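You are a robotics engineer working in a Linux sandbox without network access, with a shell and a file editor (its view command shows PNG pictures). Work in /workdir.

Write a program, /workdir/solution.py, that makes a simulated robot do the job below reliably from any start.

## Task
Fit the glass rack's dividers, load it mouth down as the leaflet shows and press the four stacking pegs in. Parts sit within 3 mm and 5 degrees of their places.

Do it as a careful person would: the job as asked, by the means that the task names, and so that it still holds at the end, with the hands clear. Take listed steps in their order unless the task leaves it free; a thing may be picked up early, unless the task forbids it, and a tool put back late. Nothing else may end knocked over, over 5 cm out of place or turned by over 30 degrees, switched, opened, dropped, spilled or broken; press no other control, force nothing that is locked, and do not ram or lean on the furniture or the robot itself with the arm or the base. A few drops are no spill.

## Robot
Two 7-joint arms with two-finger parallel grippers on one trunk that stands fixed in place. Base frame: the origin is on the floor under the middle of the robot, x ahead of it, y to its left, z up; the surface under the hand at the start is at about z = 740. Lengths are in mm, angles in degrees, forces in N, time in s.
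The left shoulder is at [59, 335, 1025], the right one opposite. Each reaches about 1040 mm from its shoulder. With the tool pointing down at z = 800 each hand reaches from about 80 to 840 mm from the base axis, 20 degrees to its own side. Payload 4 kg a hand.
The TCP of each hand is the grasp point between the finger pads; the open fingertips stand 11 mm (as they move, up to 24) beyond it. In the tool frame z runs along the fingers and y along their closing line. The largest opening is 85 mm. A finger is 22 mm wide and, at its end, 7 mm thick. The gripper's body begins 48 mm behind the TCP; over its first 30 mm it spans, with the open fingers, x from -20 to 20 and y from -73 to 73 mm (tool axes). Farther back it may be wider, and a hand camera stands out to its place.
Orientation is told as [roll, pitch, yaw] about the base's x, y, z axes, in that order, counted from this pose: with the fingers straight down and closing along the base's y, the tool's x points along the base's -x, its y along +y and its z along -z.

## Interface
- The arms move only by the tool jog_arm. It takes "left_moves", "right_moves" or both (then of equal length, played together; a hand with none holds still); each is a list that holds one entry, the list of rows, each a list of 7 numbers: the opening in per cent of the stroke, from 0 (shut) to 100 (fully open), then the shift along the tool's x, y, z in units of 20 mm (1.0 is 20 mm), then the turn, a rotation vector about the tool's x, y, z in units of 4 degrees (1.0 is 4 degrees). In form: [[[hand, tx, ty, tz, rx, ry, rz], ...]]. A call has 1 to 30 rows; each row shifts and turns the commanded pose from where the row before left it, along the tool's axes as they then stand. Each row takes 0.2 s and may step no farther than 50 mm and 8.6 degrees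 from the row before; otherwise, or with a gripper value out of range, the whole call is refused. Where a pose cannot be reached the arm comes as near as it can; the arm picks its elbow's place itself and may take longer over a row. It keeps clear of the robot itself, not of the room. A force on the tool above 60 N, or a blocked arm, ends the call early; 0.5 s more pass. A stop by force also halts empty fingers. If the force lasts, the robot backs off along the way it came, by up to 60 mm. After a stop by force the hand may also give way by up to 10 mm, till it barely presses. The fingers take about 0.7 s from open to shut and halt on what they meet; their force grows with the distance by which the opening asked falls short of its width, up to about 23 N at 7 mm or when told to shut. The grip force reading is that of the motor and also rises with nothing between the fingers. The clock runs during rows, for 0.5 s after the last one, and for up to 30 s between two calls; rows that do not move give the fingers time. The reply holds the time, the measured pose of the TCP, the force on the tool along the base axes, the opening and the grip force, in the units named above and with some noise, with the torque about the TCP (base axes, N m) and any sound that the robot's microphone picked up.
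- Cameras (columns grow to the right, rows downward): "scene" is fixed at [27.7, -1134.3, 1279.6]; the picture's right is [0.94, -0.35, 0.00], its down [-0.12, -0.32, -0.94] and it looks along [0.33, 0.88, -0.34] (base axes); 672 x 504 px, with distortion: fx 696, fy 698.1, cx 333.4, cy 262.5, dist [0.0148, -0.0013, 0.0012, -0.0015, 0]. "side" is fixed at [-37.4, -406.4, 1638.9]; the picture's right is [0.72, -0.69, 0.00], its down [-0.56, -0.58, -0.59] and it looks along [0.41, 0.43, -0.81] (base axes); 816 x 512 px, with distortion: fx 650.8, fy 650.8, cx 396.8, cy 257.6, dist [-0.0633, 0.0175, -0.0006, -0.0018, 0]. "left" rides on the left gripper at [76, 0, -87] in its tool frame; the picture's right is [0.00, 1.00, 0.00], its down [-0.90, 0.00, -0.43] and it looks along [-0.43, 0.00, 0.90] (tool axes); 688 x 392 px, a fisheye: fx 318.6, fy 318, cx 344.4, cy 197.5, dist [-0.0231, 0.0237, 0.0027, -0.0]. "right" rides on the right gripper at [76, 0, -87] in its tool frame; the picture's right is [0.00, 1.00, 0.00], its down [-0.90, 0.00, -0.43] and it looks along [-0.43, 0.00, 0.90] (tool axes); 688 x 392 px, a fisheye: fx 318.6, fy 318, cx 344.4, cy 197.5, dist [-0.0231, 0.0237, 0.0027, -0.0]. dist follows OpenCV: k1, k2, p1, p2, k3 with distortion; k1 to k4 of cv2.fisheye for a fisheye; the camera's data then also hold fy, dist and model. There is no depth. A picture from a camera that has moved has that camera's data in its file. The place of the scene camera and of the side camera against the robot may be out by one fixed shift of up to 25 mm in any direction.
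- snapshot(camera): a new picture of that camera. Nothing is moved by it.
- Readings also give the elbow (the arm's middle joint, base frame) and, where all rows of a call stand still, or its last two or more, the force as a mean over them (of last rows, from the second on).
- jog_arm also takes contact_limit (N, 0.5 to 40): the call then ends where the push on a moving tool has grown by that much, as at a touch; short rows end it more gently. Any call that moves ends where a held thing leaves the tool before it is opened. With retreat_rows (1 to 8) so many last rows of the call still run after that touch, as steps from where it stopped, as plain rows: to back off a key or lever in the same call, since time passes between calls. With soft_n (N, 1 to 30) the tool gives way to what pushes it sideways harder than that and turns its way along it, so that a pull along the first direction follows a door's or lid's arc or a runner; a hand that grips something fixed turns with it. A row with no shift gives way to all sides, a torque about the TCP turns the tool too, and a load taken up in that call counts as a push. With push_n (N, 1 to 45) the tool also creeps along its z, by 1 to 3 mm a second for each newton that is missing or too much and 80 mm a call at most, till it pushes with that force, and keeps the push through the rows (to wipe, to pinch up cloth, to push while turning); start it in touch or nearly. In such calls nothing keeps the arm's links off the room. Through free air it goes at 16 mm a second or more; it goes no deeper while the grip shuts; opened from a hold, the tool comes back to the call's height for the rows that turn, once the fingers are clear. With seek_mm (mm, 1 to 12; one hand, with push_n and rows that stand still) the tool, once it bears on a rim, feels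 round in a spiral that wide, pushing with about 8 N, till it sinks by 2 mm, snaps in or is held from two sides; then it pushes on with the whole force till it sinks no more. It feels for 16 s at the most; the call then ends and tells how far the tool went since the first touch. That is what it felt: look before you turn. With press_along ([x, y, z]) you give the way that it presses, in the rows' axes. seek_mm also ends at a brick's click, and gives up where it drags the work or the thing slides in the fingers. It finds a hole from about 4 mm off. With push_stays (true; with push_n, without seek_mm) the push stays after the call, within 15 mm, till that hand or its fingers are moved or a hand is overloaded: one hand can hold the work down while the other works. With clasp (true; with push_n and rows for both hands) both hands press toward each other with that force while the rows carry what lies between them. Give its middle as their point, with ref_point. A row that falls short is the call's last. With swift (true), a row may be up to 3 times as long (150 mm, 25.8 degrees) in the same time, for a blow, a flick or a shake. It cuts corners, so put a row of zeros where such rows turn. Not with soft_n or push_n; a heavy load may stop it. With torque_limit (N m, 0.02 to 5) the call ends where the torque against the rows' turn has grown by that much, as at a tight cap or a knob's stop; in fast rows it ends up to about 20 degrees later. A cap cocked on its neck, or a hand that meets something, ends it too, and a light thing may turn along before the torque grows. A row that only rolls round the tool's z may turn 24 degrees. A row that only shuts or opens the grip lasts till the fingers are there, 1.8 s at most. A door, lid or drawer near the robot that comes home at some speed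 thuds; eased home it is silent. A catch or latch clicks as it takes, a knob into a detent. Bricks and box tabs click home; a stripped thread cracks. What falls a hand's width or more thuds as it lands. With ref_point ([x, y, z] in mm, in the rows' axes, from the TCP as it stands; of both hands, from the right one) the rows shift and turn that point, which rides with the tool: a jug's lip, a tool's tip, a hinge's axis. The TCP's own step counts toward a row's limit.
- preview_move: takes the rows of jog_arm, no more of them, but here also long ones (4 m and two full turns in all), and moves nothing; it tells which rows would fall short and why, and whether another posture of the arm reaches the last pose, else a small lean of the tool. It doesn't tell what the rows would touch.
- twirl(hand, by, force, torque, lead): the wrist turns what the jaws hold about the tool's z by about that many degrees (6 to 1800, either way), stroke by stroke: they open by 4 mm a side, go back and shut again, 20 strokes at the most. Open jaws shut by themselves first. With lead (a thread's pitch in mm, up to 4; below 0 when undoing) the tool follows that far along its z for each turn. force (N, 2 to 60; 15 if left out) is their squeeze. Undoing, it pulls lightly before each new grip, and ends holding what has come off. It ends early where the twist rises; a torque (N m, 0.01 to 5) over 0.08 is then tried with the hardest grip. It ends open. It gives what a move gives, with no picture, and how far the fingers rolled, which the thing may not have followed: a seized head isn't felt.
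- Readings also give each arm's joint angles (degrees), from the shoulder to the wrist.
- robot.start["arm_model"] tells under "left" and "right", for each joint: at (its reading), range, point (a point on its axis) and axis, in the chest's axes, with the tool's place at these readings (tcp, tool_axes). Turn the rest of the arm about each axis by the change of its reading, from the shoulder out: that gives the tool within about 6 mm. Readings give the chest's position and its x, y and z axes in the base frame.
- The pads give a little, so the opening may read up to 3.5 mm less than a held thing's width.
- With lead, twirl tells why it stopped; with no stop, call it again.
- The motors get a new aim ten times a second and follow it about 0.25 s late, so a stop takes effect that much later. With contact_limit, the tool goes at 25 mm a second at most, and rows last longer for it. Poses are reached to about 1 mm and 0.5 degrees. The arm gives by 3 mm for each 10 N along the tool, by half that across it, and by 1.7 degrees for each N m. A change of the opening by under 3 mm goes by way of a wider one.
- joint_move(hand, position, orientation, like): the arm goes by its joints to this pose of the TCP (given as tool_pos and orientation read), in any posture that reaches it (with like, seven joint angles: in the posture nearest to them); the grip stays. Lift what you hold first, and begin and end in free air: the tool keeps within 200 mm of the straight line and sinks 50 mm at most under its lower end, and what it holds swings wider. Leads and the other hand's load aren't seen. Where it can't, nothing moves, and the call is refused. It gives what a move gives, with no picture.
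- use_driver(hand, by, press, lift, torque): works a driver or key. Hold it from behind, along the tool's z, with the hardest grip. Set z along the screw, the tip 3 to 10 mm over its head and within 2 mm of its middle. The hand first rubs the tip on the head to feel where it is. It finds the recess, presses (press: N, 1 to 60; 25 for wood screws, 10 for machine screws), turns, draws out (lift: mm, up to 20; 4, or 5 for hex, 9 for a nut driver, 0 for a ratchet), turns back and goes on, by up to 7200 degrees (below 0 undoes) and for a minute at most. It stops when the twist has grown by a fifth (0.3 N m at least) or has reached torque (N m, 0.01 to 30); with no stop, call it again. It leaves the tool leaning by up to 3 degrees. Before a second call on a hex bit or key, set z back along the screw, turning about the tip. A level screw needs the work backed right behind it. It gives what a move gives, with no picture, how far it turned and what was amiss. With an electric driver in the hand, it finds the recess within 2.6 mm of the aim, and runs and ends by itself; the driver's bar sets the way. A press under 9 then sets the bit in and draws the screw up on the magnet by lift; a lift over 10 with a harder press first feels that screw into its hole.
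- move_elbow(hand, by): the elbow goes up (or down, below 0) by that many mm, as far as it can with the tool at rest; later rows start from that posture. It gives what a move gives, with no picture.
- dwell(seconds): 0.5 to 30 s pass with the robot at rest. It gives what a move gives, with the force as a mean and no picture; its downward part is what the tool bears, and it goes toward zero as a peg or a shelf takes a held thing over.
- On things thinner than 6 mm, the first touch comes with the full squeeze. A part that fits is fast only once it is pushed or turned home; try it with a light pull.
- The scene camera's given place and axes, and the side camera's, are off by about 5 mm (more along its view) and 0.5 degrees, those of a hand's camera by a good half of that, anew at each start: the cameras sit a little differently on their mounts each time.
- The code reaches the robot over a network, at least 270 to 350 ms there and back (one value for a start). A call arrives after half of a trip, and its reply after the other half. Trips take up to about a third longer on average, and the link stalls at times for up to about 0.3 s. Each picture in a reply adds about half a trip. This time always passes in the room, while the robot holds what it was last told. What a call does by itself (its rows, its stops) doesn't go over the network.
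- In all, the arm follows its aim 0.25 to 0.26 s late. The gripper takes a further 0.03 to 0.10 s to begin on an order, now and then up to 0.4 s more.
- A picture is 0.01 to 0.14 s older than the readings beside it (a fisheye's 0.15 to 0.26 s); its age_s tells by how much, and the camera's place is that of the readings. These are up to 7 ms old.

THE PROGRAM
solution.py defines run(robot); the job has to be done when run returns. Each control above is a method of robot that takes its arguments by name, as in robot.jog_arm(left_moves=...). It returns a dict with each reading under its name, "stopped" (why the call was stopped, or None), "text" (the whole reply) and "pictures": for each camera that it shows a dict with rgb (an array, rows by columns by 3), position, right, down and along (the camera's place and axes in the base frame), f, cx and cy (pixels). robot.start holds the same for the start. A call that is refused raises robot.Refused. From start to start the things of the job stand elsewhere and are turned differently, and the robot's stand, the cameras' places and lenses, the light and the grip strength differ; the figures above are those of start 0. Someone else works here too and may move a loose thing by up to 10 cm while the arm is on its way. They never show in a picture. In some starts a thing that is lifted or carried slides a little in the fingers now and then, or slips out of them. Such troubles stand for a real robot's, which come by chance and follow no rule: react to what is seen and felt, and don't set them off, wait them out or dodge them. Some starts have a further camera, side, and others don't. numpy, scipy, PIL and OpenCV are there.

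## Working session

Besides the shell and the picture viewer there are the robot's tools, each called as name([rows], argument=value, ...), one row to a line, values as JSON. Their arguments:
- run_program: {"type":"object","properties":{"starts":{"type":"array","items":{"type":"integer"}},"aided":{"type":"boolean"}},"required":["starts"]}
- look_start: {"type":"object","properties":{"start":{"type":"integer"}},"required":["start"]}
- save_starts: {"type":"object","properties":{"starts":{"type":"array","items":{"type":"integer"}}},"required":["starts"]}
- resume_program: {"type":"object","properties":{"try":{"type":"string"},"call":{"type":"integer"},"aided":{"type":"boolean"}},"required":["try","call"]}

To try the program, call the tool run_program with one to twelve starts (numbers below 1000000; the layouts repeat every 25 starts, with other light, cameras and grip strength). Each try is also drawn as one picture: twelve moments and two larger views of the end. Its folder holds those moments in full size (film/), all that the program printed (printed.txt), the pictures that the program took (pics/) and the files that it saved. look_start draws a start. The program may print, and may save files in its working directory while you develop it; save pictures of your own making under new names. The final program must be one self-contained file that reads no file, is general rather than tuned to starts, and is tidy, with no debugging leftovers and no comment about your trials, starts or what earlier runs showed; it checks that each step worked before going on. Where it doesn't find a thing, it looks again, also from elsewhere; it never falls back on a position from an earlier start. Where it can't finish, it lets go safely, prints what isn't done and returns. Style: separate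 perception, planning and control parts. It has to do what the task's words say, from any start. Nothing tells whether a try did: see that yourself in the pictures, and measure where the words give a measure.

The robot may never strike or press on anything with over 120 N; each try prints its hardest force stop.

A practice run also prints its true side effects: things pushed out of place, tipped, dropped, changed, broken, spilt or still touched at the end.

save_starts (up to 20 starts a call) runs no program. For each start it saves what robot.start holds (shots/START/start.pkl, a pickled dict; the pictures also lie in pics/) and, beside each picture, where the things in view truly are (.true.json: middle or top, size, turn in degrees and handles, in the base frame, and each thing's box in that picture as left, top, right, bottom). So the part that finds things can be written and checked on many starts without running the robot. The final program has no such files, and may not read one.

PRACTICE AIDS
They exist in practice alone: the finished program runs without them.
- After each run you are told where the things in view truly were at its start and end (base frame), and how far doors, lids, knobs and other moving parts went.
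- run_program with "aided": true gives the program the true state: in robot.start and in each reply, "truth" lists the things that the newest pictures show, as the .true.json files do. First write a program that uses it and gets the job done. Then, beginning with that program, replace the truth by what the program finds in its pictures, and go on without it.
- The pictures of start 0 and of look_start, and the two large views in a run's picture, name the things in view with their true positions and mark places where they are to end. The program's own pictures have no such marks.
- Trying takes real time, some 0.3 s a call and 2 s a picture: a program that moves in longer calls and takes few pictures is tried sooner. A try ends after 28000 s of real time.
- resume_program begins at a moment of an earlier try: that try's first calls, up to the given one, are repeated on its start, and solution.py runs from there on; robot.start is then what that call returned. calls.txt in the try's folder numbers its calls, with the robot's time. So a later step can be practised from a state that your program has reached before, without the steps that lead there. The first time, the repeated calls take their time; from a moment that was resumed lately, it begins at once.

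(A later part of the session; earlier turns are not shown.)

```bash
cd /workdir && cat src/00_head.py
```

```text
"""Fit a glass rack's dividers, load its glasses mouth down and press its stacking pegs in.

Lengths are in mm and angles in degrees, in the robot's base frame unless a name says otherwise.
The file has four parts: what is known of the parts and the hand, perception, planning, control.
"""
import itertools
from contextlib import suppress
from dataclasses import dataclass
from functools import cached_property, lru_cache

import cv2
import numpy as np
from scipy.optimize import least_squares
from scipy.spatial.distance import cdist
from scipy.spatial.transform import Rotation

# ======================================================================================
# The parts, the hand and small geometric helpers
# ======================================================================================

TABLE = 740.0
TRAY = 4.0
TRAY_RIM = 13.0
TRAY_HALF = (165.0, 135.0)
TRAY_SLOTS = (-40.0, 15.0, 70.0, 125.0)
CLIP_TOP = 25.0

# The rack's own frame: the origin is under its middle, x points away from the red tag, z up.
RACK_INNER = 97.7
RACK_OUTER = 104.2
RACK_FLOOR = 6.0
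RACK_WALL = 60.1
RACK_TOP = 60.3
RACK_HALF = 118.2
POST = 108.0
POST_HOLE = 5.1
GUIDE = 33.0
CELL = 66.0
TAG_HALF = 40.0

DIVIDER_HALF = 96.5
DIVIDER_THICK = 3.2
DIVIDER_HEIGHT = 54.0
DIVIDER_CHAMFER = 2.8
DIVIDER_HOLES = np.arange(-4, 5) * 21.3
DIVIDER_HOLE_ROW = {"blue": 15.5, "yellow": 38.5}

# Outlines of the round parts as (height over the lower end, radius); glasses stand mouth down.
OUTLINE = {
    "clear": ((0.0, 26.1), (84.0, 21.0), (88.0, 19.0)),
    "green": ((0.0, 26.6), (78.2, 20.5), (82.3, 18.7)),
    "brass": ((0.0, 24.0), (72.5, 21.8), (76.0, 20.6)),
    "peg": ((0.0, 3.6), (1.5, 4.8), (14.0, 4.8), (14.0, 9.5), (50.5, 9.5), (55.0, 6.3)),
}
PIN = 14.0

# The leaflet's page: x to the reader's right from its middle, y up its slope from the table.
PAGE_HALF = 210.0
PAGE_FOOT, PAGE_TOP = 8.0, 307.0
PAGE_SLOPE = 60.0
PAGE_PLAN = (100.2, 51.0)
PAGE_CELL = 19.3

GLASSES = ("clear", "green", "brass")
DIVIDERS = ("blue", "yellow")
COUNT = {"blue": 2, "yellow": 2, "clear": 3, "green": 3, "brass": 3, "peg": 4}
NAMES = {"blue": "blue divider", "yellow": "yellow divider", "clear": "tasting glass",
         "green": "green beaker", "brass": "brass measure", "peg": "stacking peg"}
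HUES = {"peg": (10, 28), "brass": (36, 60), "yellow": (36, 60), "green": (125, 155), "blue": (210, 232), "clear": None}

EX, EY, EZ = np.eye(3)
TOOL_DOWN = np.diag([-1.0, 1.0, -1.0])
CAMERA_ON_TOOL = np.array([76.0, 0.0, -87.0])
STROKE = 85.0


def unit(v):
    v = np.asarray(v, float)
    return v / np.maximum(np.linalg.norm(v, axis=-1, keepdims=True), 1e-12)


def turn(axis, degrees):
    return Rotation.from_rotvec(unit(axis) * degrees, degrees=True).as_matrix()


def from_rotvec(degrees):
    return Rotation.from_rotvec(degrees, degrees=True).as_matrix()


def to_rotvec(matrix):
    return Rotation.from_matrix(matrix).as_rotvec(degrees=True)


def wrap(degrees, period=360.0):
    return (degrees + period / 2) % period - period / 2


def heading(v):
    return float(np.degrees(np.arctan2(v[1], v[0])))


def angle_between(a, b):
    return float(np.degrees(np.arccos(np.clip(unit(a) @ unit(b), -1, 1))))


def tool_axes(yaw, lean=0.0):
    """The tool pointing down, turned by yaw; with lean its fingers tip away from its camera."""
    return turn(EZ, yaw) @ turn(EY, -lean) @ TOOL_DOWN


def axes_around(z):
    """Right-handed axes whose third one is z; where z leans, the second one is level."""
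    z = unit(z)
    y = unit(np.cross(z, EZ if abs(z[2]) < 0.99 else EX))
    return np.column_stack([np.cross(y, z), y, z])


@dataclass
class Pose:
    p: np.ndarray
    R: np.ndarray

    def __matmul__(self, other):
        return Pose(self.p + self.R @ other.p, self.R @ other.R)

    def inverse(self):
        return Pose(-self.R.T @ self.p, self.R.T)

    def apply(self, points):
        return np.asarray(points, float) @ self.R.T + self.p

    def local(self, points):
        return (np.asarray(points, float) - self.p) @ self.R

    def shifted(self, by):
        return Pose(self.p + np.asarray(by, float), self.R)

    def near(self, other, mm, degrees):
        return np.linalg.norm(self.p - other.p) <= mm and np.linalg.norm(to_rotvec(self.R.T @ other.R)) <= degrees

    @property
    def yaw(self):
        return heading(self.R[:, 0])


def level_pose(x, y, z, yaw):
    return Pose(np.array([x, y, z], float), turn(EZ, yaw))


@dataclass(eq=False)
class Part:
    """A divider, glass or peg. Its frame: the origin at its lower end, z up as it is to sit, x along a divider."""
    kind: str
    pose: Pose
    fit: float = 0.0

    @property
    def axis(self):
        return self.pose.R[:, 2]

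    @property
    def lengthwise(self):
        return self.pose.R[:, 0] if self.kind in DIVIDERS else self.axis

    @property
    def height(self):
        return height_of(self.kind)

    @property
    def middle(self):
        return self.pose.apply([0, 0, self.height / 2])

    @property
    def tilt(self):
        return angle_between(self.axis, EZ)

    @property
    def block(self):
        return Block.spanning(self.pose, (-DIVIDER_HALF, DIVIDER_HALF), (-DIVIDER_THICK / 2, DIVIDER_THICK / 2),
                              (0, DIVIDER_HEIGHT))

    def upended(self):
        return Part(self.kind, self.pose @ Pose(self.height * EZ, turn(EX, 180)), self.fit)

    def surface(self):
        """Points spread over its skin."""
        if self.kind in DIVIDERS:
            return self.pose.apply(box_corners(np.linspace(-DIVIDER_HALF, DIVIDER_HALF, 25), (0,),
                                               np.linspace(0, DIVIDER_HEIGHT, 4)))
        heights = np.linspace(0, self.height, 7)
        return self.pose.apply(np.vstack([circle(12) * radius_of(self.kind, h) + h * EZ for h in heights]))

    def distance(self, points):
        if self.kind in DIVIDERS:
            return self.block.distance(points)
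        q = self.pose.local(points)
        beside = np.hypot(q[..., 0], q[..., 1]) - radius_of(self.kind, q[..., 2])
        beyond = np.abs(q[..., 2] - self.height / 2) - self.height / 2
        return np.hypot(np.maximum(beside, 0), np.maximum(beyond, 0)) + np.minimum(np.maximum(beside, beyond), 0)


@dataclass(eq=False)
class Block:
    pose: Pose
    half: np.ndarray

    @staticmethod
    def spanning(frame, *spans):
        return Block(Pose(frame.apply(np.mean(spans, axis=1)), frame.R), np.ptp(spans, axis=1) / 2)

    def distance(self, points):
        q = np.abs(self.pose.local(points)) - self.half
        return np.linalg.norm(np.maximum(q, 0), axis=-1) + np.minimum(q.max(axis=-1), 0)


@dataclass(eq=False)
class Leaflet:
    """The leaflet on its stand. Its frame: the origin under the middle of its foot, x away from the reader."""
    pose: Pose

    @property
    def page(self):
        slope = turn(EY, -PAGE_SLOPE) @ EX
        return self.pose @ Pose(np.zeros(3), np.column_stack([-EY, slope, np.cross(-EY, slope)]))

    def distance(self, points):
        q, top = self.pose.local(points), PAGE_TOP * turn(EY, -PAGE_SLOPE) @ EX
        return np.maximum.reduce([self.page.local(points)[..., 2], np.abs(q[..., 1]) - PAGE_HALF, -q[..., 0],
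                                  q[..., 0] - top[0] - 10, q[..., 2] - top[2]]) - 3


def rack_blocks(rack):
    post = (2 * POST - RACK_HALF, RACK_HALF)
    blocks = [Block.spanning(rack, (-RACK_INNER, RACK_INNER), (-RACK_INNER, RACK_INNER), (0, RACK_FLOOR))]
    for quarter in range(4):
        frame = rack @ level_pose(0, 0, 0, 90 * quarter)
        blocks += [Block.spanning(frame, (RACK_INNER, RACK_OUTER), (-POST, POST), (0, RACK_WALL)),
                   Block.spanning(frame, post, post, (0, RACK_TOP))]
    return blocks


def tray_blocks(tray, fitted):
    """A tray's rim; the dividers' tray is also fitted with clips for them and a row of sockets."""
    x, y = TRAY_HALF
    spans = [((side * x - 2 - 2 * side, side * x + 2 - 2 * side), (-y, y), (0, TRAY_RIM)) for side in (1, -1)]
    spans += [((-x, x), (side * y - 2 - 2 * side, side * y + 2 - 2 * side), (0, TRAY_RIM)) for side in (1, -1)]
    if fitted:
        spans += [((x - 4.5, x + 4.5), (y - 7, y + 7), (0, CLIP_TOP - 1)) for x in TRAY_SLOTS for y in (-70, 70)]
        spans += [((-117.5, -102.5), (y - 7.5, y + 7.5), (0, 19)) for y in (-90, -30, 30, 90)]
    return [Block.spanning(tray, *span) for span in spans]


def clearance(obstacles, points, radii=0.0, enough=30.0):
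    """The least gap between balls at these points and the obstacles, as far as it is under enough."""
    middle = (points.min(axis=0) + points.max(axis=0)) / 2
    extent = np.max(np.linalg.norm(points - middle, axis=1) + radii)
    for obstacle in obstacles:
        if obstacle.distance(middle) - extent < enough:
            enough = min(enough, float(np.min(obstacle.distance(points) - radii)))
    return enough


def height_of(kind):
    return DIVIDER_HEIGHT if kind in DIVIDERS else OUTLINE[kind][-1][0]


def radius_of(kind, height):
    return np.interp(height, *zip(*OUTLINE[kind]))


def grip_width(kind, in_hand):
    """How wide a part is between the fingers that hold it in this way."""
    if abs(in_hand.R[1, 2]) > 0.7:
        return height_of(kind) * abs(in_hand.R[1, 2])
    return DIVIDER_THICK if kind in DIVIDERS else 19.0 if kind == "peg" else 45.0


def circle(count):
    angles = np.arange(count) * 2 * np.pi / count
    return np.column_stack([np.cos(angles), np.sin(angles), 0 * angles])


def box_corners(xs, ys, zs):
    return np.array(list(itertools.product(xs, ys, zs)), float)


def finger_joint(opening):
    """Where a finger's inner joint stands in the tool's y and z at this opening."""
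    y = opening / 2 + 7.5
    return y, -77.5 + np.sqrt(57.5 ** 2 - (y - 13.2) ** 2)


def fingertip(opening):
    """How far the fingertips stand beyond the TCP at this opening."""
    return finger_joint(opening)[1] + 44.5


def finger_parts(opening):
    """The corners of the convex pieces of both fingers and the palm, in the tool's frame."""
    y, z = finger_joint(opening)
    gap = opening / 2
    swing = np.radians(38.4 - 45.8 * opening / STROKE)
    crank = 30.6 + 31.8 * np.cos(swing), -83.5 + 31.8 * np.sin(swing)

    def link(half, a, b, radius=6.0):
        return np.vstack([box_corners((-half, half), (c[0] - radius, c[0] + radius),
                                      (c[1] - radius, c[1] + radius)) for c in (a, b)])

    finger = [box_corners((-11, 11), (gap, gap + 7), (z + 7, z + 44.5)),
              np.vstack([box_corners((-8, 8), (gap + 7, gap + 13), (z + 37,)),
                         box_corners((-8, 8), (gap + 7, gap + 17), (z + 5,))]),
              link(13.5, (y, z), (y + 18, z - 6.5)),
              link(19.5, (13.2, -77.5), (y, z)),
              link(8.0, crank, (y + 18, z - 6.5))]
    palm = box_corners((-20, 20), (-42, 42), (-95, -68))
    return finger + [part * [1, -1, 1] for part in finger] + [palm]


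def body_balls():
    """The hand behind its fingers, with its camera and wrist, as balls (x, y, z, radius) in the tool's frame."""
    wrist = [(0, 0, z, 46) for z in np.arange(-125.0, -340, -25)]
    camera = [(x, y, -102, 21) for x in (45, 66, 86) for y in (-10, 10)]
    housing = [(45, y, -195, 32) for y in (-25, 0, 25)]
    return np.array(wrist + camera + housing, float)


@lru_cache(maxsize=None)
def hand_balls(opening):
    """The whole hand at this opening, as balls (x, y, z, radius) in the tool's frame."""
    shares = np.linspace(0, 1, 7)[:, None]
    points = np.vstack([a + shares * (b - a) for part in finger_parts(opening)
                        for a, b in itertools.combinations(part, 2)])
    points = points[np.argsort(-np.abs(points) @ (1, 1, 0), kind="stable")]
    cell = np.where(points[:, 2:] > -20, 3.0, 9.0)
    points = points[np.unique(np.hstack([np.floor(points / cell), cell]), axis=0, return_index=True)[1]]
    return np.vstack([np.column_stack([points, np.zeros(len(points))]), body_balls()])
```

```bash
cd /workdir && cat src/70_job.py
```

```text
@dataclass
class Load:
    """A part in a hand, with its pose in the tool's frame; if that is awkward, it has to be gripped anew."""
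    arm: Arm
    kind: str
    in_hand: Pose
    awkward: bool

    @property
    def part(self):
        return Part(self.kind, self.arm.pose @ self.in_hand)

    @property
    def lost(self):
        return "left the tool" in self.arm.stopped or self.arm.opening < 0.5 * grip_width(self.kind, self.in_hand)

    def tool_for(self, pose):
        return pose @ self.in_hand.inverse()


class Job:
    """Takes the leaflet's steps one by one, checks each, and starts a step anew after a setback."""

    def __init__(self, robot):
        self.robot = robot
        readings = dict(robot.start)
        left, right = (Arm(robot, side, readings) for side in SIDES)
        left.other, right.other = right, left
        self.arms = {"left": left, "right": right}
        self.scene = Scene()
        self.planner = Planner(self.scene, robot.start)
        self.load = None
        self.last_seen = None
        self.dropped = False

    # ---- Moving about

    @property
    def hands(self):
        return {side: arm.pose for side, arm in self.arms.items()}

    def carries(self, arm):
        return bool(self.load) and self.load.arm is arm

    def check_hold(self):
        load = self.load
        if load and load.lost:
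            self.load, self.last_seen, self.dropped = None, load.part, True
            raise Setback(f"the {NAMES[load.kind]} slipped out of the fingers")

    def go(self, arm, *waypoints, step=40.0):
        arrived = arm.move(*waypoints, step=step)
        self.check_hold()
        if not arrived:
            raise Setback(f"the {arm.side} hand did not get where it was sent")

    def way(self, arm, goal):
        load = Part(self.load.kind, self.load.in_hand).surface() if self.carries(arm) else None
        others = arm.other.block() + ([self.load.part] if self.carries(arm.other) else [])
        return self.planner.route(arm.side, arm.aim, goal, max(arm.opening, arm.asked), load, others)

    def reach(self, arm, *goals):
        """Goes over the things on the table to the first of the goals that has a free way; tells whether one had."""
        for goal in goals:
            way = self.way(arm, goal)
            if way and arm.can_pass(way):
                self.go(arm, *way, step=28.0 if self.carries(arm) else 45.0)
                return True
        return False

    def travel(self, arm, *goals):
        """Like reach; if need be, by way of the parking spot and with the other hand out of the way."""
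        if self.reach(arm, *goals):
            return
        self.park(arm, untwist=True)
        if self.reach(arm, *goals):
            return
        if not self.carries(arm.other):
            self.park(arm.other)
        if not self.reach(arm, *goals):
            raise Setback(f"there is no free way for the {arm.side} hand")

    def park(self, arm, untwist=False):
        """Takes a hand high up to its own side, and sets its arm's posture right there if it needs that."""
        y = SIDES[arm.side] * 450 + (self.scene.rack.p[1] / 3 if self.scene.rack else 0)
        spot = Pose(np.array([445.0, y, TABLE + 290]), tool_axes(0))
        there = np.linalg.norm(arm.pose.p - spot.p) < 20 or self.reach(arm, spot)
        if not there:
            inward = np.array([min(arm.pose.p[0], 480), *arm.pose.p[1:]])
            self.reach(arm, *(Pose(np.array([x, y, z]), arm.pose.R) for z in (spot.p[2], spot.p[2] - 50)
                              for x, y, _ in (spot.p, (spot.p + inward) / 2, inward)))
        if (untwist or arm.twisted or not there) and arm.pose.p[2] > TABLE + 225:
            arm.untwist(spot.p)
            self.check_hold()

    def look_at(self, point, distance, arm=None, earlier=()):
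        """A picture from over a point, by the hand on that side."""
        arm = arm or self.arms["left" if point[1] > self.scene.rack.p[1] - 40 else "right"]
        if np.linalg.norm((arm.other.pose.p - point)[:2]) < 330:
            self.park(arm.other)
        arm.asked = STROKE
        self.travel(arm, *self.planner.viewpoints(arm.side, point, arm.pose, distance, earlier))
        return arm.look()

    # ---- Getting to know the scene

    def find_rack(self):
        left, right = self.arms.values()
        left.asked = right.asked = STROKE
        self.park(right)
        if left.twisted:
            self.park(left)
        views = [right.look()]
        for x, y in ((420, 60), (400, -80), (470, 200)):
            self.go(left, Pose(np.array([x, y, TABLE + 300.0]), tool_axes(0)))
            views.append(left.look())
            rack = face_tag(views, search_rack(views))
            self.scene.leaflet = find_leaflet(views)
            if rack and self.scene.leaflet:
                self.scene.rack = rack
                return
        raise Setback("the rack and the leaflet were not both seen")

    def calibrate(self, arm, anchor):
        """Fits a camera's mount from views all round the rack. The anchor's arm gives the frame for both."""
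        scene, sign, views = self.scene, SIDES[arm.side], []
        self.park(arm.other)
        arm.asked = STROKE
        for yaw, lean, x, y, distance in ((0, 0, 0, 120, 260), (0, 0, 0, 0, 230), (0, 22, -30, 0, 240),
                                          (90, -22, 0, 0, 240), (180, -22, 0, 0, 240), (180, -10, -20, 130, 260)):
            R = tool_axes(sign * yaw, lean)
            aimed = scene.rack.p + [x, sign * y, RACK_WALL]
            tool = Pose(aimed - distance * R @ turn(EY, -17) @ EZ - R @ CAMERA_ON_TOOL, R)
            if self.reach(arm, tool):
                views.append(arm.look())
        mount, rack, share = fit_mount(views, search_known_rack(views, scene.rack))
        if len(views) < 4 or share < 0.6:
            raise Setback("the rack did not keep its place in the pictures")
        shift = (scene.rack.p - rack.p) * [1, 1, 0]
        shift = (0 if anchor or np.linalg.norm(shift) > 2 else shift) + (TABLE - rack.p[2]) * EZ
        arm.set_mount(np.append(mount, shift))
        scene.rack = rack.shifted(shift)
        for view in views:
            view.set_mount(arm.mount)
        return views

    def survey(self):
        scene = self.scene
        self.find_rack()
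        views = {}
        for arm in self.arms.values():
            views[arm.side] = self.calibrate(arm, anchor=arm.side == "left")
            beside = scene.rack.p[1] + SIDES[arm.side] * 300
            for x in (660, 380):
                views[arm.side].append(self.look_at(np.array([x, beside, TABLE]), 350.0, arm))
        scene.leaflet = find_leaflet(views["left"][:4] + views["right"][:4]) or scene.leaflet
        plan = read_plan(views["left"] + views["right"], scene.leaflet)
        if not plan:
            view = self.look_at(scene.leaflet.page.apply([*PAGE_PLAN, 0]) - 60 * EX, 260.0)
            plan = read_plan([view], find_leaflet([view]) or scene.leaflet)
        if not plan:
            raise Setback("the leaflet's plan could not be read")
        scene.places = rack_places(plan)
        for kinds in (("green", "brass", "blue", "yellow"), SEARCH_ORDER):
            scene.find_trays([view for side in SIDES for view in views[side][:1] + views[side][-3:]])
            scene.loose = []
            for kind, side in itertools.product(kinds, SIDES):
                centre = (560, scene.rack.p[1] + SIDES[side] * 290)
                scene.discover(views[side][:1] + views[side][-3:], kind, centre, (360, 330))
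        for kind in COUNT:
            self.search(kind, COUNT[kind], 4)
        return True

    def search(self, kind, wanted, most=99):
        """Looks from more places until as many loose parts of a kind are known as are wanted."""
        scene = self.scene
        y = scene.rack.p[1]
        spots = [np.array([x, y + aside, TABLE]) for aside in (0, 280, -280, 480, -480) for x in (340, 560, 780)
                 if abs(aside) > PAGE_HALF or x < scene.leaflet.pose.p[0]]
        if self.last_seen:
            here = np.array([*self.last_seen.middle[:2], TABLE])
            spots = [here] + sorted(spots, key=lambda spot: np.linalg.norm(spot - here))
        for spot in spots[:most]:
            if sum(part.kind == kind for part in scene.loose) >= wanted:
                break
            with suppress(Setback):
                views = [self.look_at(spot, 320.0)]
                if scene.over_rack(spot, margin=120):
                    scene.follow_rack(views)
                stray = stray_spot(views[0], kind, spot, scene.obstacles())
                if stray is not None:
                    views = self.look_round(stray, views)
                    scene.examine(views, kind, stray)
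                scene.recheck(views, spot, 200.0)

    def look_round(self, point, views):
        """Adds closer pictures of a point from other sides."""
        for _ in range(3):
            with suppress(Setback):
                views = views + [self.look_at(point, 250.0, earlier=views[1:])]
        return views

    # ---- Picking up

    def post_lookout(self, arm, part, busy):
        """Puts the idle hand where its camera sees the part arrive, clear of the poses in which the other is busy."""
        avoid = [block for tool in busy for block in arm.other.block(tool)]
        arm.asked = STROKE
        spots = self.planner.lookouts(arm.side, part, arm.pose, avoid)
        if any(spot.near(arm.pose, 45, 15) for spot in spots) and self.planner.room([arm.pose], STROKE, avoid) > 3:
            return
        if not self.load and spots and not self.way(arm, spots[0]):
            self.park(arm.other)
        if not self.reach(arm, *spots):
            self.park(arm, untwist=True)
            self.reach(arm, *spots)

    def can_follow(self, plan):
        """Posts the other hand for a plan and tells whether the arm can then go all its way."""
        arm, kind, hover = self.arms[plan.side], plan.part.kind, backed(plan.tool, HIGH_HOVER)
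        leaving = hover if is_tipped(plan.part, plan.skew) else plan.tool
        if plan.end is None:
            self.park(arm.other)
            onward = [raised(leaving, HIGH_HOVER)]
        else:
            arrival = raised(plan.end, entry_height(kind))
            self.post_lookout(arm.other, Part(kind, arrival @ plan.grip.inverse()), [hover, plan.tool, arrival])
            load = Part(kind, plan.grip.inverse()).surface()
            onward = self.planner.route(arm.side, leaving, arrival, plan.opening, load, arm.other.block(), plan.part)
            onward = onward and [*onward, plan.end]
        there = onward and self.way(arm, hover)
        return bool(there) and arm.can_pass([*there, plan.tool, *onward])

    def shove(self, part):
        """Pushes a fallen part into the open with the shut fingertips."""
        for side, start, end in self.planner.shoves(part):
            arm = self.arms[side]
            self.park(arm.other)
            arm.asked = 0
            if arm.can_pass([raised(start, HIGH_HOVER), start, end]) and self.reach(arm, raised(start, HIGH_HOVER)):
                self.go(arm, raised(start, LOW_HOVER), step=20.0)
                arm.settle(raised(start, LOW_HOVER), within=1.0)
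                if arm.feel_to(start, 4.0, 4.0) < 4:
                    arm.feel_to(end, 5.0, 30.0)
                arm.move(raised(arm.pose, HIGH_HOVER), step=15.0)
                return

    def choose_fetch(self, kind, targets):
        """The best plan that the arm can follow, and whether the part has to be gripped anew after it."""
        scene = self.scene
        if self.dropped:
            self.dropped = False
            self.search(kind, sum(part.kind == kind for part in scene.loose) + 1, 4)
        self.search(kind, 1)
        parts = sorted((part for part in scene.loose if part.kind == kind), key=lambda part: (
            part.tilt < 5, not scene.over_rack(part.middle), np.linalg.norm(part.middle - scene.rack.p)))
        for part in parts:
            for goals in self.planner.destinations(part, targets, self.hands):
                for plan in self.planner.fetches(part, goals, self.hands)[:10]:
                    if self.can_follow(plan):
                        return plan, goals is not targets
        self.last_seen = parts[0] if parts else None
        if parts and parts[0].tilt > 20:
            self.shove(parts[0])
        scene.loose = [part for part in scene.loose if part not in parts]
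        raise Setback(f"no {NAMES[kind]} was found where a hand can take it")

    def close_on(self, arm, kind, tool, grip):
        """Goes the last of the way to a part and shuts the fingers; tells whether they hold it as was planned.

        Across a fallen divider they shut right on the floor; if it rears up between them, it is left standing.
        """
        arm.settle(backed(tool, LOW_HOVER), within=0.8)
        if arm.feel_to(tool, 4.0, 2.5) > 4.0:
            raise Setback(f"the fingers met something on their way to the {NAMES[kind]}")
        width = grip_width(kind, grip.inverse())
        arm.settle(tool, within=0.8, tries=1)
        if kind in DIVIDERS and width > 30:
            arm.feel_to(raised(tool, -4), 3.0, 9.0)
        arm.grip(0)
        return -5 < arm.opening - width < 7 if width > 30 else -2.4 < arm.opening - width < 1.3

    def take_up(self, arm, kind, pose, awkward):
        in_hand = arm.pose.inverse() @ pose
        self.load = Load(arm, kind, in_hand.shifted(-Part(kind, in_hand).middle[1] * EY), awkward)

    def fetch(self, kind, targets):
        """Picks up a part of this kind, looking twice on the way down whether it is still there."""
        scene = self.scene
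        for arm in self.arms.values():
            if arm.twisted:
                self.park(arm)
        plan, awkward = self.choose_fetch(kind, targets)
        arm, part = self.arms[plan.side], plan.part
        arm.asked = plan.opening
        self.travel(arm, backed(plan.tool, HIGH_HOVER))
        self.last_seen, planned = part, plan.tool
        views = [arm.look()]
        scene.recheck(views, part.middle, 110.0)
        if (part not in scene.loose or np.linalg.norm(plan.tool.p - planned.p) > 12
                or self.planner.pick_room(part, plan.tool, plan.opening) < 0.3):
            raise Setback(f"the {NAMES[kind]} or its neighbours are not where they were")
        self.go(arm, backed(plan.tool, LOW_HOVER), step=25.0)
        views.append(arm.look())
        if scene.refit(views[1:], part).fit < FAINT_FIT:
            self.go(arm, backed(plan.tool, HIGH_HOVER))
            scene.recheck([arm.look()], part.middle, 110.0)
            raise Setback(f"the {NAMES[kind]} is no longer under the hand")
        part.pose = scene.refit(views, part).pose
        held = self.close_on(arm, kind, plan.tool, plan.grip)
        if held or arm.opening < 0.3 * grip_width(kind, plan.grip.inverse()):
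            scene.loose.remove(part)
            scene.mirages += [] if held or part.fit > SURE_FIT else [(kind, part.middle)]
        if not held:
            raise Setback(f"the fingers did not close on the {NAMES[kind]}")
        self.take_up(arm, kind, skewed(part, plan.skew), awkward)
        if is_tipped(part, plan.skew):
            self.go(arm, backed(plan.tool, HIGH_HOVER), step=20.0)

    # ---- Gripping anew

    def hand_over(self):
        """Passes the load to the other hand, which takes it by its upper end."""
        load, giver, taker = self.load, self.load.arm, self.load.arm.other
        self.park(taker, untwist=True)
        for pose, grip in self.planner.handovers(giver.side, load.kind, load.in_hand, self.hands):
            taker.asked = grip_width(load.kind, grip.inverse()) + FINGER_PLAY
            if self.reach(giver, load.tool_for(pose)) and self.reach(taker, backed(pose @ grip, HANDOVER_GAP)):
                break
        else:
            raise Setback(f"the {NAMES[load.kind]} cannot be passed to the other hand")
        try:
            for gap in (HIGH_HOVER, LOW_HOVER):
                self.sight(rack_too=False)
                self.go(taker, backed(load.part.pose @ grip, gap), step=20.0)
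            self.sight(rack_too=False)
            if not self.close_on(taker, load.kind, load.part.pose @ grip, grip):
                raise Setback(f"the fingers did not close on the {NAMES[load.kind]}")
        except Setback:
            taker.draw_back(HANDOVER_GAP)
            raise
        self.take_up(taker, load.kind, load.part.pose, False)
        giver.draw_back(HANDOVER_GAP)
        self.park(giver)

    def put_down(self, targets):
        """Sets the load on a free spot, from which it can be picked up in a better way."""
        load, arm = self.load, self.load.arm
        self.park(arm.other)
        poses = (pose for poses in self.planner.stopovers(load.part, targets, self.hands)
                 for _, _, pose in self.planner.seats(arm.side, load.kind, load.in_hand, poses, arm.pose))
        for pose in poses:
            above = raised(load.tool_for(pose), 40)
            if arm.can_pass([*(self.way(arm, above) or [above]), load.tool_for(pose)]) and self.reach(arm, above):
                break
        else:
            self.park(arm, untwist=True)
            raise Setback(f"there is no spot to put the {NAMES[load.kind]} down on")
        self.sight(rack_too=False)
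        tool = load.tool_for(pose)
        self.go(arm, raised(tool, 15), step=10.0)
        left = arm.feel_to(raised(tool, -5), 2.5, 9.0)
        self.check_hold()
        if left > 12:
            self.go(arm, raised(tool, 40))
            raise Setback(f"the {NAMES[load.kind]} met something on its way down")
        self.scene.loose.append(Part(load.kind, pose, 1.0))
        self.let_go()

    # ---- Putting in

    def sight(self, rack_too=True):
        """Measures the rack and the held part with both cameras; gives how far the part had slid."""
        load, scene = self.load, self.scene
        views = [load.arm.look(), load.arm.other.look()]
        if rack_too and not scene.follow_rack(views, [load.part]):
            self.park(load.arm)
            scene.follow_rack([self.look_at(scene.rack.p, 380.0, load.arm.other), load.arm.look()], [load.part])
            raise Setback("the rack is not to be seen where it was")
        held = fit_held(views, load.kind, load.arm.pose, load.in_hand, scene.obstacles())
        slid = np.linalg.norm(held.surface() - Part(load.kind, load.in_hand).surface(), axis=1).max()
        if held.fit < FAINT_FIT:
            return 0.0
        load.in_hand = held.pose
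        return slid

    def bring(self, places):
        """Carries the load over one of the places; gives that place and the part's seat in the rack's frame."""
        load, scene, arm = self.load, self.scene, self.load.arm
        rise, parked = entry_height(load.kind), False
        for _ in range(5):
            targets = [scene.rack @ place.pose for place in places]
            for _, index, seat in self.planner.seats(arm.side, load.kind, load.in_hand, targets, arm.pose):
                arrival = raised(load.tool_for(seat), rise)
                if arm.can_pass([*(self.way(arm, arrival) or [arrival]), load.tool_for(seat)]):
                    break
            else:
                if not parked:
                    parked = True
                    self.park(arm, untwist=True)
                    self.park(arm.other)
                    continue
                load.awkward = True
                raise Setback(f"the {NAMES[load.kind]} cannot be put in as it is held")
            self.post_lookout(arm.other, Part(load.kind, raised(seat, rise)), [arm.pose, arrival])
            if not self.reach(arm, arrival):
                self.travel(arm, arrival)
                self.post_lookout(arm.other, load.part, [arrival])
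            seat = scene.rack.inverse() @ seat
            self.sight()
            if np.linalg.norm(raised(load.tool_for(scene.rack @ seat), rise).p - arrival.p) < 6:
                return places[index], seat
        raise Setback(f"the {NAMES[load.kind]} keeps shifting")

    def lower_divider(self, seat):
        """Lowers a divider into its guides; tells whether it went so deep that it can be let go.

        It enters one end first and that end is set against the wall, which leaves all the play to the other.
        """
        load, arm = self.load, self.load.arm
        first = -1 if seat.R[0, 0] > 0 else 1
        steps = [Pose(np.array([first * shift, 0, DIVIDER_HEIGHT - depth]), turn(EY, first * tilt))
                 for depth, shift, tilt in ((-12, -3, 3.5), (0, -3, 3.5), (0, 3, 3.5), (10, 3, 1.5), (18, 0, 0))]
        above, *entering = (load.tool_for(seat @ step) for step in steps)
        self.go(arm, above)
        arm.settle(above, within=0.7, tries=2)
        arm.move(*entering, step=4.0, contact_limit=10.0)
        self.check_hold()
        for height, slack in ((9, 3.0), (-4, 6.5)):
            proud = height + arm.feel_to(raised(load.tool_for(seat), height), 10.0, slack)
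            self.check_hold()
            if proud > 20:
                return False
        return True

    def lower_glass(self, seat):
        """Lowers a glass until it stands in the middle of its cell; tells whether it got to the floor."""
        load, arm = self.load, self.load.arm
        tool = load.tool_for(seat)
        self.go(arm, raised(tool, DIVIDER_HEIGHT + 7))
        arm.settle(raised(tool, DIVIDER_HEIGHT + 7), within=1.0)
        self.check_hold()
        left = arm.feel_to(raised(tool, 9), 4.0, 3.0)
        self.check_hold()
        if left > 3:
            return False
        for _ in range(5):
            arm.settle(raised(tool, 6), within=0.7)
            left = arm.feel_to(raised(tool, -4), 3.0, 6.5)
            self.check_hold()
            if left > 9 or np.linalg.norm((load.part.pose.p - seat.p)[:2]) < 1.3:
                break
        return left < 9

    def press_in(self, place, seat):
        """Presses a peg home, feeling round for the hole if it meets the rim; tells whether it went in."""
        arm, tool = self.load.arm, self.load.tool_for(seat)

        def proud():
            self.check_hold()
            return arm.pose.p[2] - tool.p[2]

        self.go(arm, raised(tool, PIN + 4))
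        arm.settle(raised(tool, PIN + 4))
        arm.feel_to(raised(tool, PIN - 6), 4.0, 8.0)
        sounds = arm.press(PEG_PUSH, proud() + 4)
        if "snap" not in sounds and proud() > 7:
            sounds += arm.seek(12.0, 4.0)
            sounds += arm.press(PEG_PUSH, proud() + 4)
        place.pressed = "snap" in sounds
        return place.pressed or proud() < 7

    def let_go(self):
        load, self.load = self.load, None
        load.arm.ease()
        load.arm.grip(load.arm.opening + release_gap(load.kind))
        self.last_seen = load.part
        self.go(load.arm, raised(load.arm.aim, 30), raised(load.arm.aim, HIGH_HOVER), step=20.0)

    def put_in(self, places):
        scene, arm, kind = self.scene, self.load.arm, self.load.kind
        place, seat = self.bring(places)
        seat = scene.rack @ seat
        if kind == "peg":
            entered = self.press_in(place, seat)
        else:
            entered = self.lower_divider(seat) if kind in DIVIDERS else self.lower_glass(seat)
        if not entered:
            self.go(arm, raised(self.load.tool_for(seat), entry_height(kind) + 25), step=10.0)
            self.sight()
            raise Setback(f"the {NAMES[kind]} met something on its way in")
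        place.filled = place.pose
        self.let_go()
        self.inspect([arm.look(), arm.other.look()], [place])
        return bool(place.filled)

    # ---- Checking

    def closer_look(self, place):
        """Measures the part at a place from two more sides."""
        scene = self.scene
        part, views = Part(place.kind, scene.rack @ place.pose), []
        for arm in self.arms.values():
            self.post_lookout(arm, part, [])
            views.append(arm.look())
        with suppress(Setback):
            views.append(self.look_at(part.middle, 220.0))
        scene.follow_rack(views)
        return scene.measure(views, place)

    def push_home(self, part):
        """Presses on a peg or on a divider's higher half with the shut fingertips; tells whether it could."""
        tops = part.pose.apply([[x, 0, part.height] for x in ((-60, 60) if part.kind in DIVIDERS else (0,))])
        for side, tool in self.planner.pushes(part, tops[tops[:, 2].argmax()]):
            arm = self.arms[side]
            self.park(arm.other)
            if arm.can_pass([raised(tool, 40), tool]):
                arm.asked = 0
                self.travel(arm, raised(tool, 40))
                self.go(arm, raised(tool, 6), step=15.0)
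                arm.settle(raised(tool, 6), within=1.0)
                arm.feel_to(raised(tool, -8), 3.0, 14.0)
                arm.press(PEG_PUSH + 8, PIN)
                self.go(arm, raised(tool, HIGH_HOVER), step=20.0)
                return True
        return False

    def inspect(self, views, places):
        """Measures the parts at these places and pushes home what stands proud. What sits amiss counts as loose."""
        scene = self.scene
        scene.follow_rack(views)
        for place, part in [(place, scene.measure(views, place)) for place in places]:
            if not place.holds(part):
                part = self.closer_look(place)
            for _ in range(2):
                if not place.holds(part) and place.stands_proud(part):
                    place.pressed |= self.push_home(Part(part.kind, scene.rack @ part.pose))
                    part = self.closer_look(place)
            stuck = place.kind == "peg" and place.stands_proud(part)
            place.filled = part.pose if place.holds(part) or stuck else None
            if not place.filled and part.fit > FAINT_FIT:
                scene.loose.append(Part(part.kind, scene.rack @ part.pose, part.fit))

    # ---- The whole job

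    def recover(self):
        """Lifts the empty hands clear after a setback."""
        for arm in self.arms.values():
            if not self.carries(arm) and arm.pose.p[2] < TABLE + 130:
                if arm.asked == 0:
                    arm.grip(arm.opening + 10)
                arm.move(raised(arm.pose, min(HIGH_HOVER, TABLE + 160 - arm.pose.p[2])), step=20.0)

    def attempt(self, step, tries):
        """Repeats a step until it tells that it has worked; after more than one setback the arms start afresh."""
        reasons = []
        for _ in range(tries):
            self.planner.daring = 8.0 * len(reasons)
            try:
                if len(reasons) > 1:
                    for arm in self.arms.values():
                        self.park(arm, untwist=not self.carries(arm))
                if step():
                    return
            except Setback as setback:
                reasons.append(str(setback))
                self.recover()
        raise Setback(reasons[-1] if reasons else "a part does not stay in its place")

    def fill_next(self):
        """Works on the first place that is still empty; tells whether one more is filled."""
        empty = [place for place in self.scene.places if not place.filled]
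        if not empty:
            return True
        kind = self.load.kind if self.load else empty[0].kind
        places = [place for place in empty if place.kind == kind]
        targets = [self.scene.rack @ place.pose for place in places]
        if not self.load:
            self.fetch(kind, targets)
        if self.load.awkward and kind not in DIVIDERS and not any(taking_grips(kind, self.load.in_hand)):
            self.put_down(targets)
            return False
        if self.load.awkward:
            self.hand_over()
        return self.put_in(places)

    def final_check(self):
        middle = self.scene.rack.p + RACK_WALL * EZ
        views = [self.look_at(middle + 60 * SIDES[arm.side] * EY, 280.0, arm) for arm in self.arms.values()]
        self.inspect(views, self.scene.places)
        return True

    def do(self):
        self.attempt(self.survey, 4)
        places = self.scene.places
        for _ in range(4):
            while not all(place.filled for place in places):
                self.attempt(self.fill_next, 12)
            self.attempt(self.final_check, 3)
            if all(place.filled for place in places):
                break

    def stand_clear(self):
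        """Puts down what is still held and takes both hands away."""
        if self.load and self.load.kind not in DIVIDERS:
            with suppress(Setback):
                self.put_down([])
        if self.load:
            with suppress(Setback):
                height = self.load.part.surface()[:, 2].min() - TABLE
                self.load.arm.feel_to(raised(self.load.arm.pose, -height), 2.5, np.inf)
                self.let_go()
        with suppress(Setback):
            self.recover()
        for arm in self.arms.values():
            with suppress(Setback):
                self.park(arm)


def run(robot):
    job = Job(robot)
    try:
        job.do()
    except Setback as setback:
        print(f"Stopped: {setback}.")
    job.stand_clear()
    for kind, count in COUNT.items():
        missing = count - sum(place.kind == kind and place.done for place in job.scene.places)
        if missing:
            print(f"Not done: {missing} of {count} of the kind '{NAMES[kind]}' not seen in place.")
```

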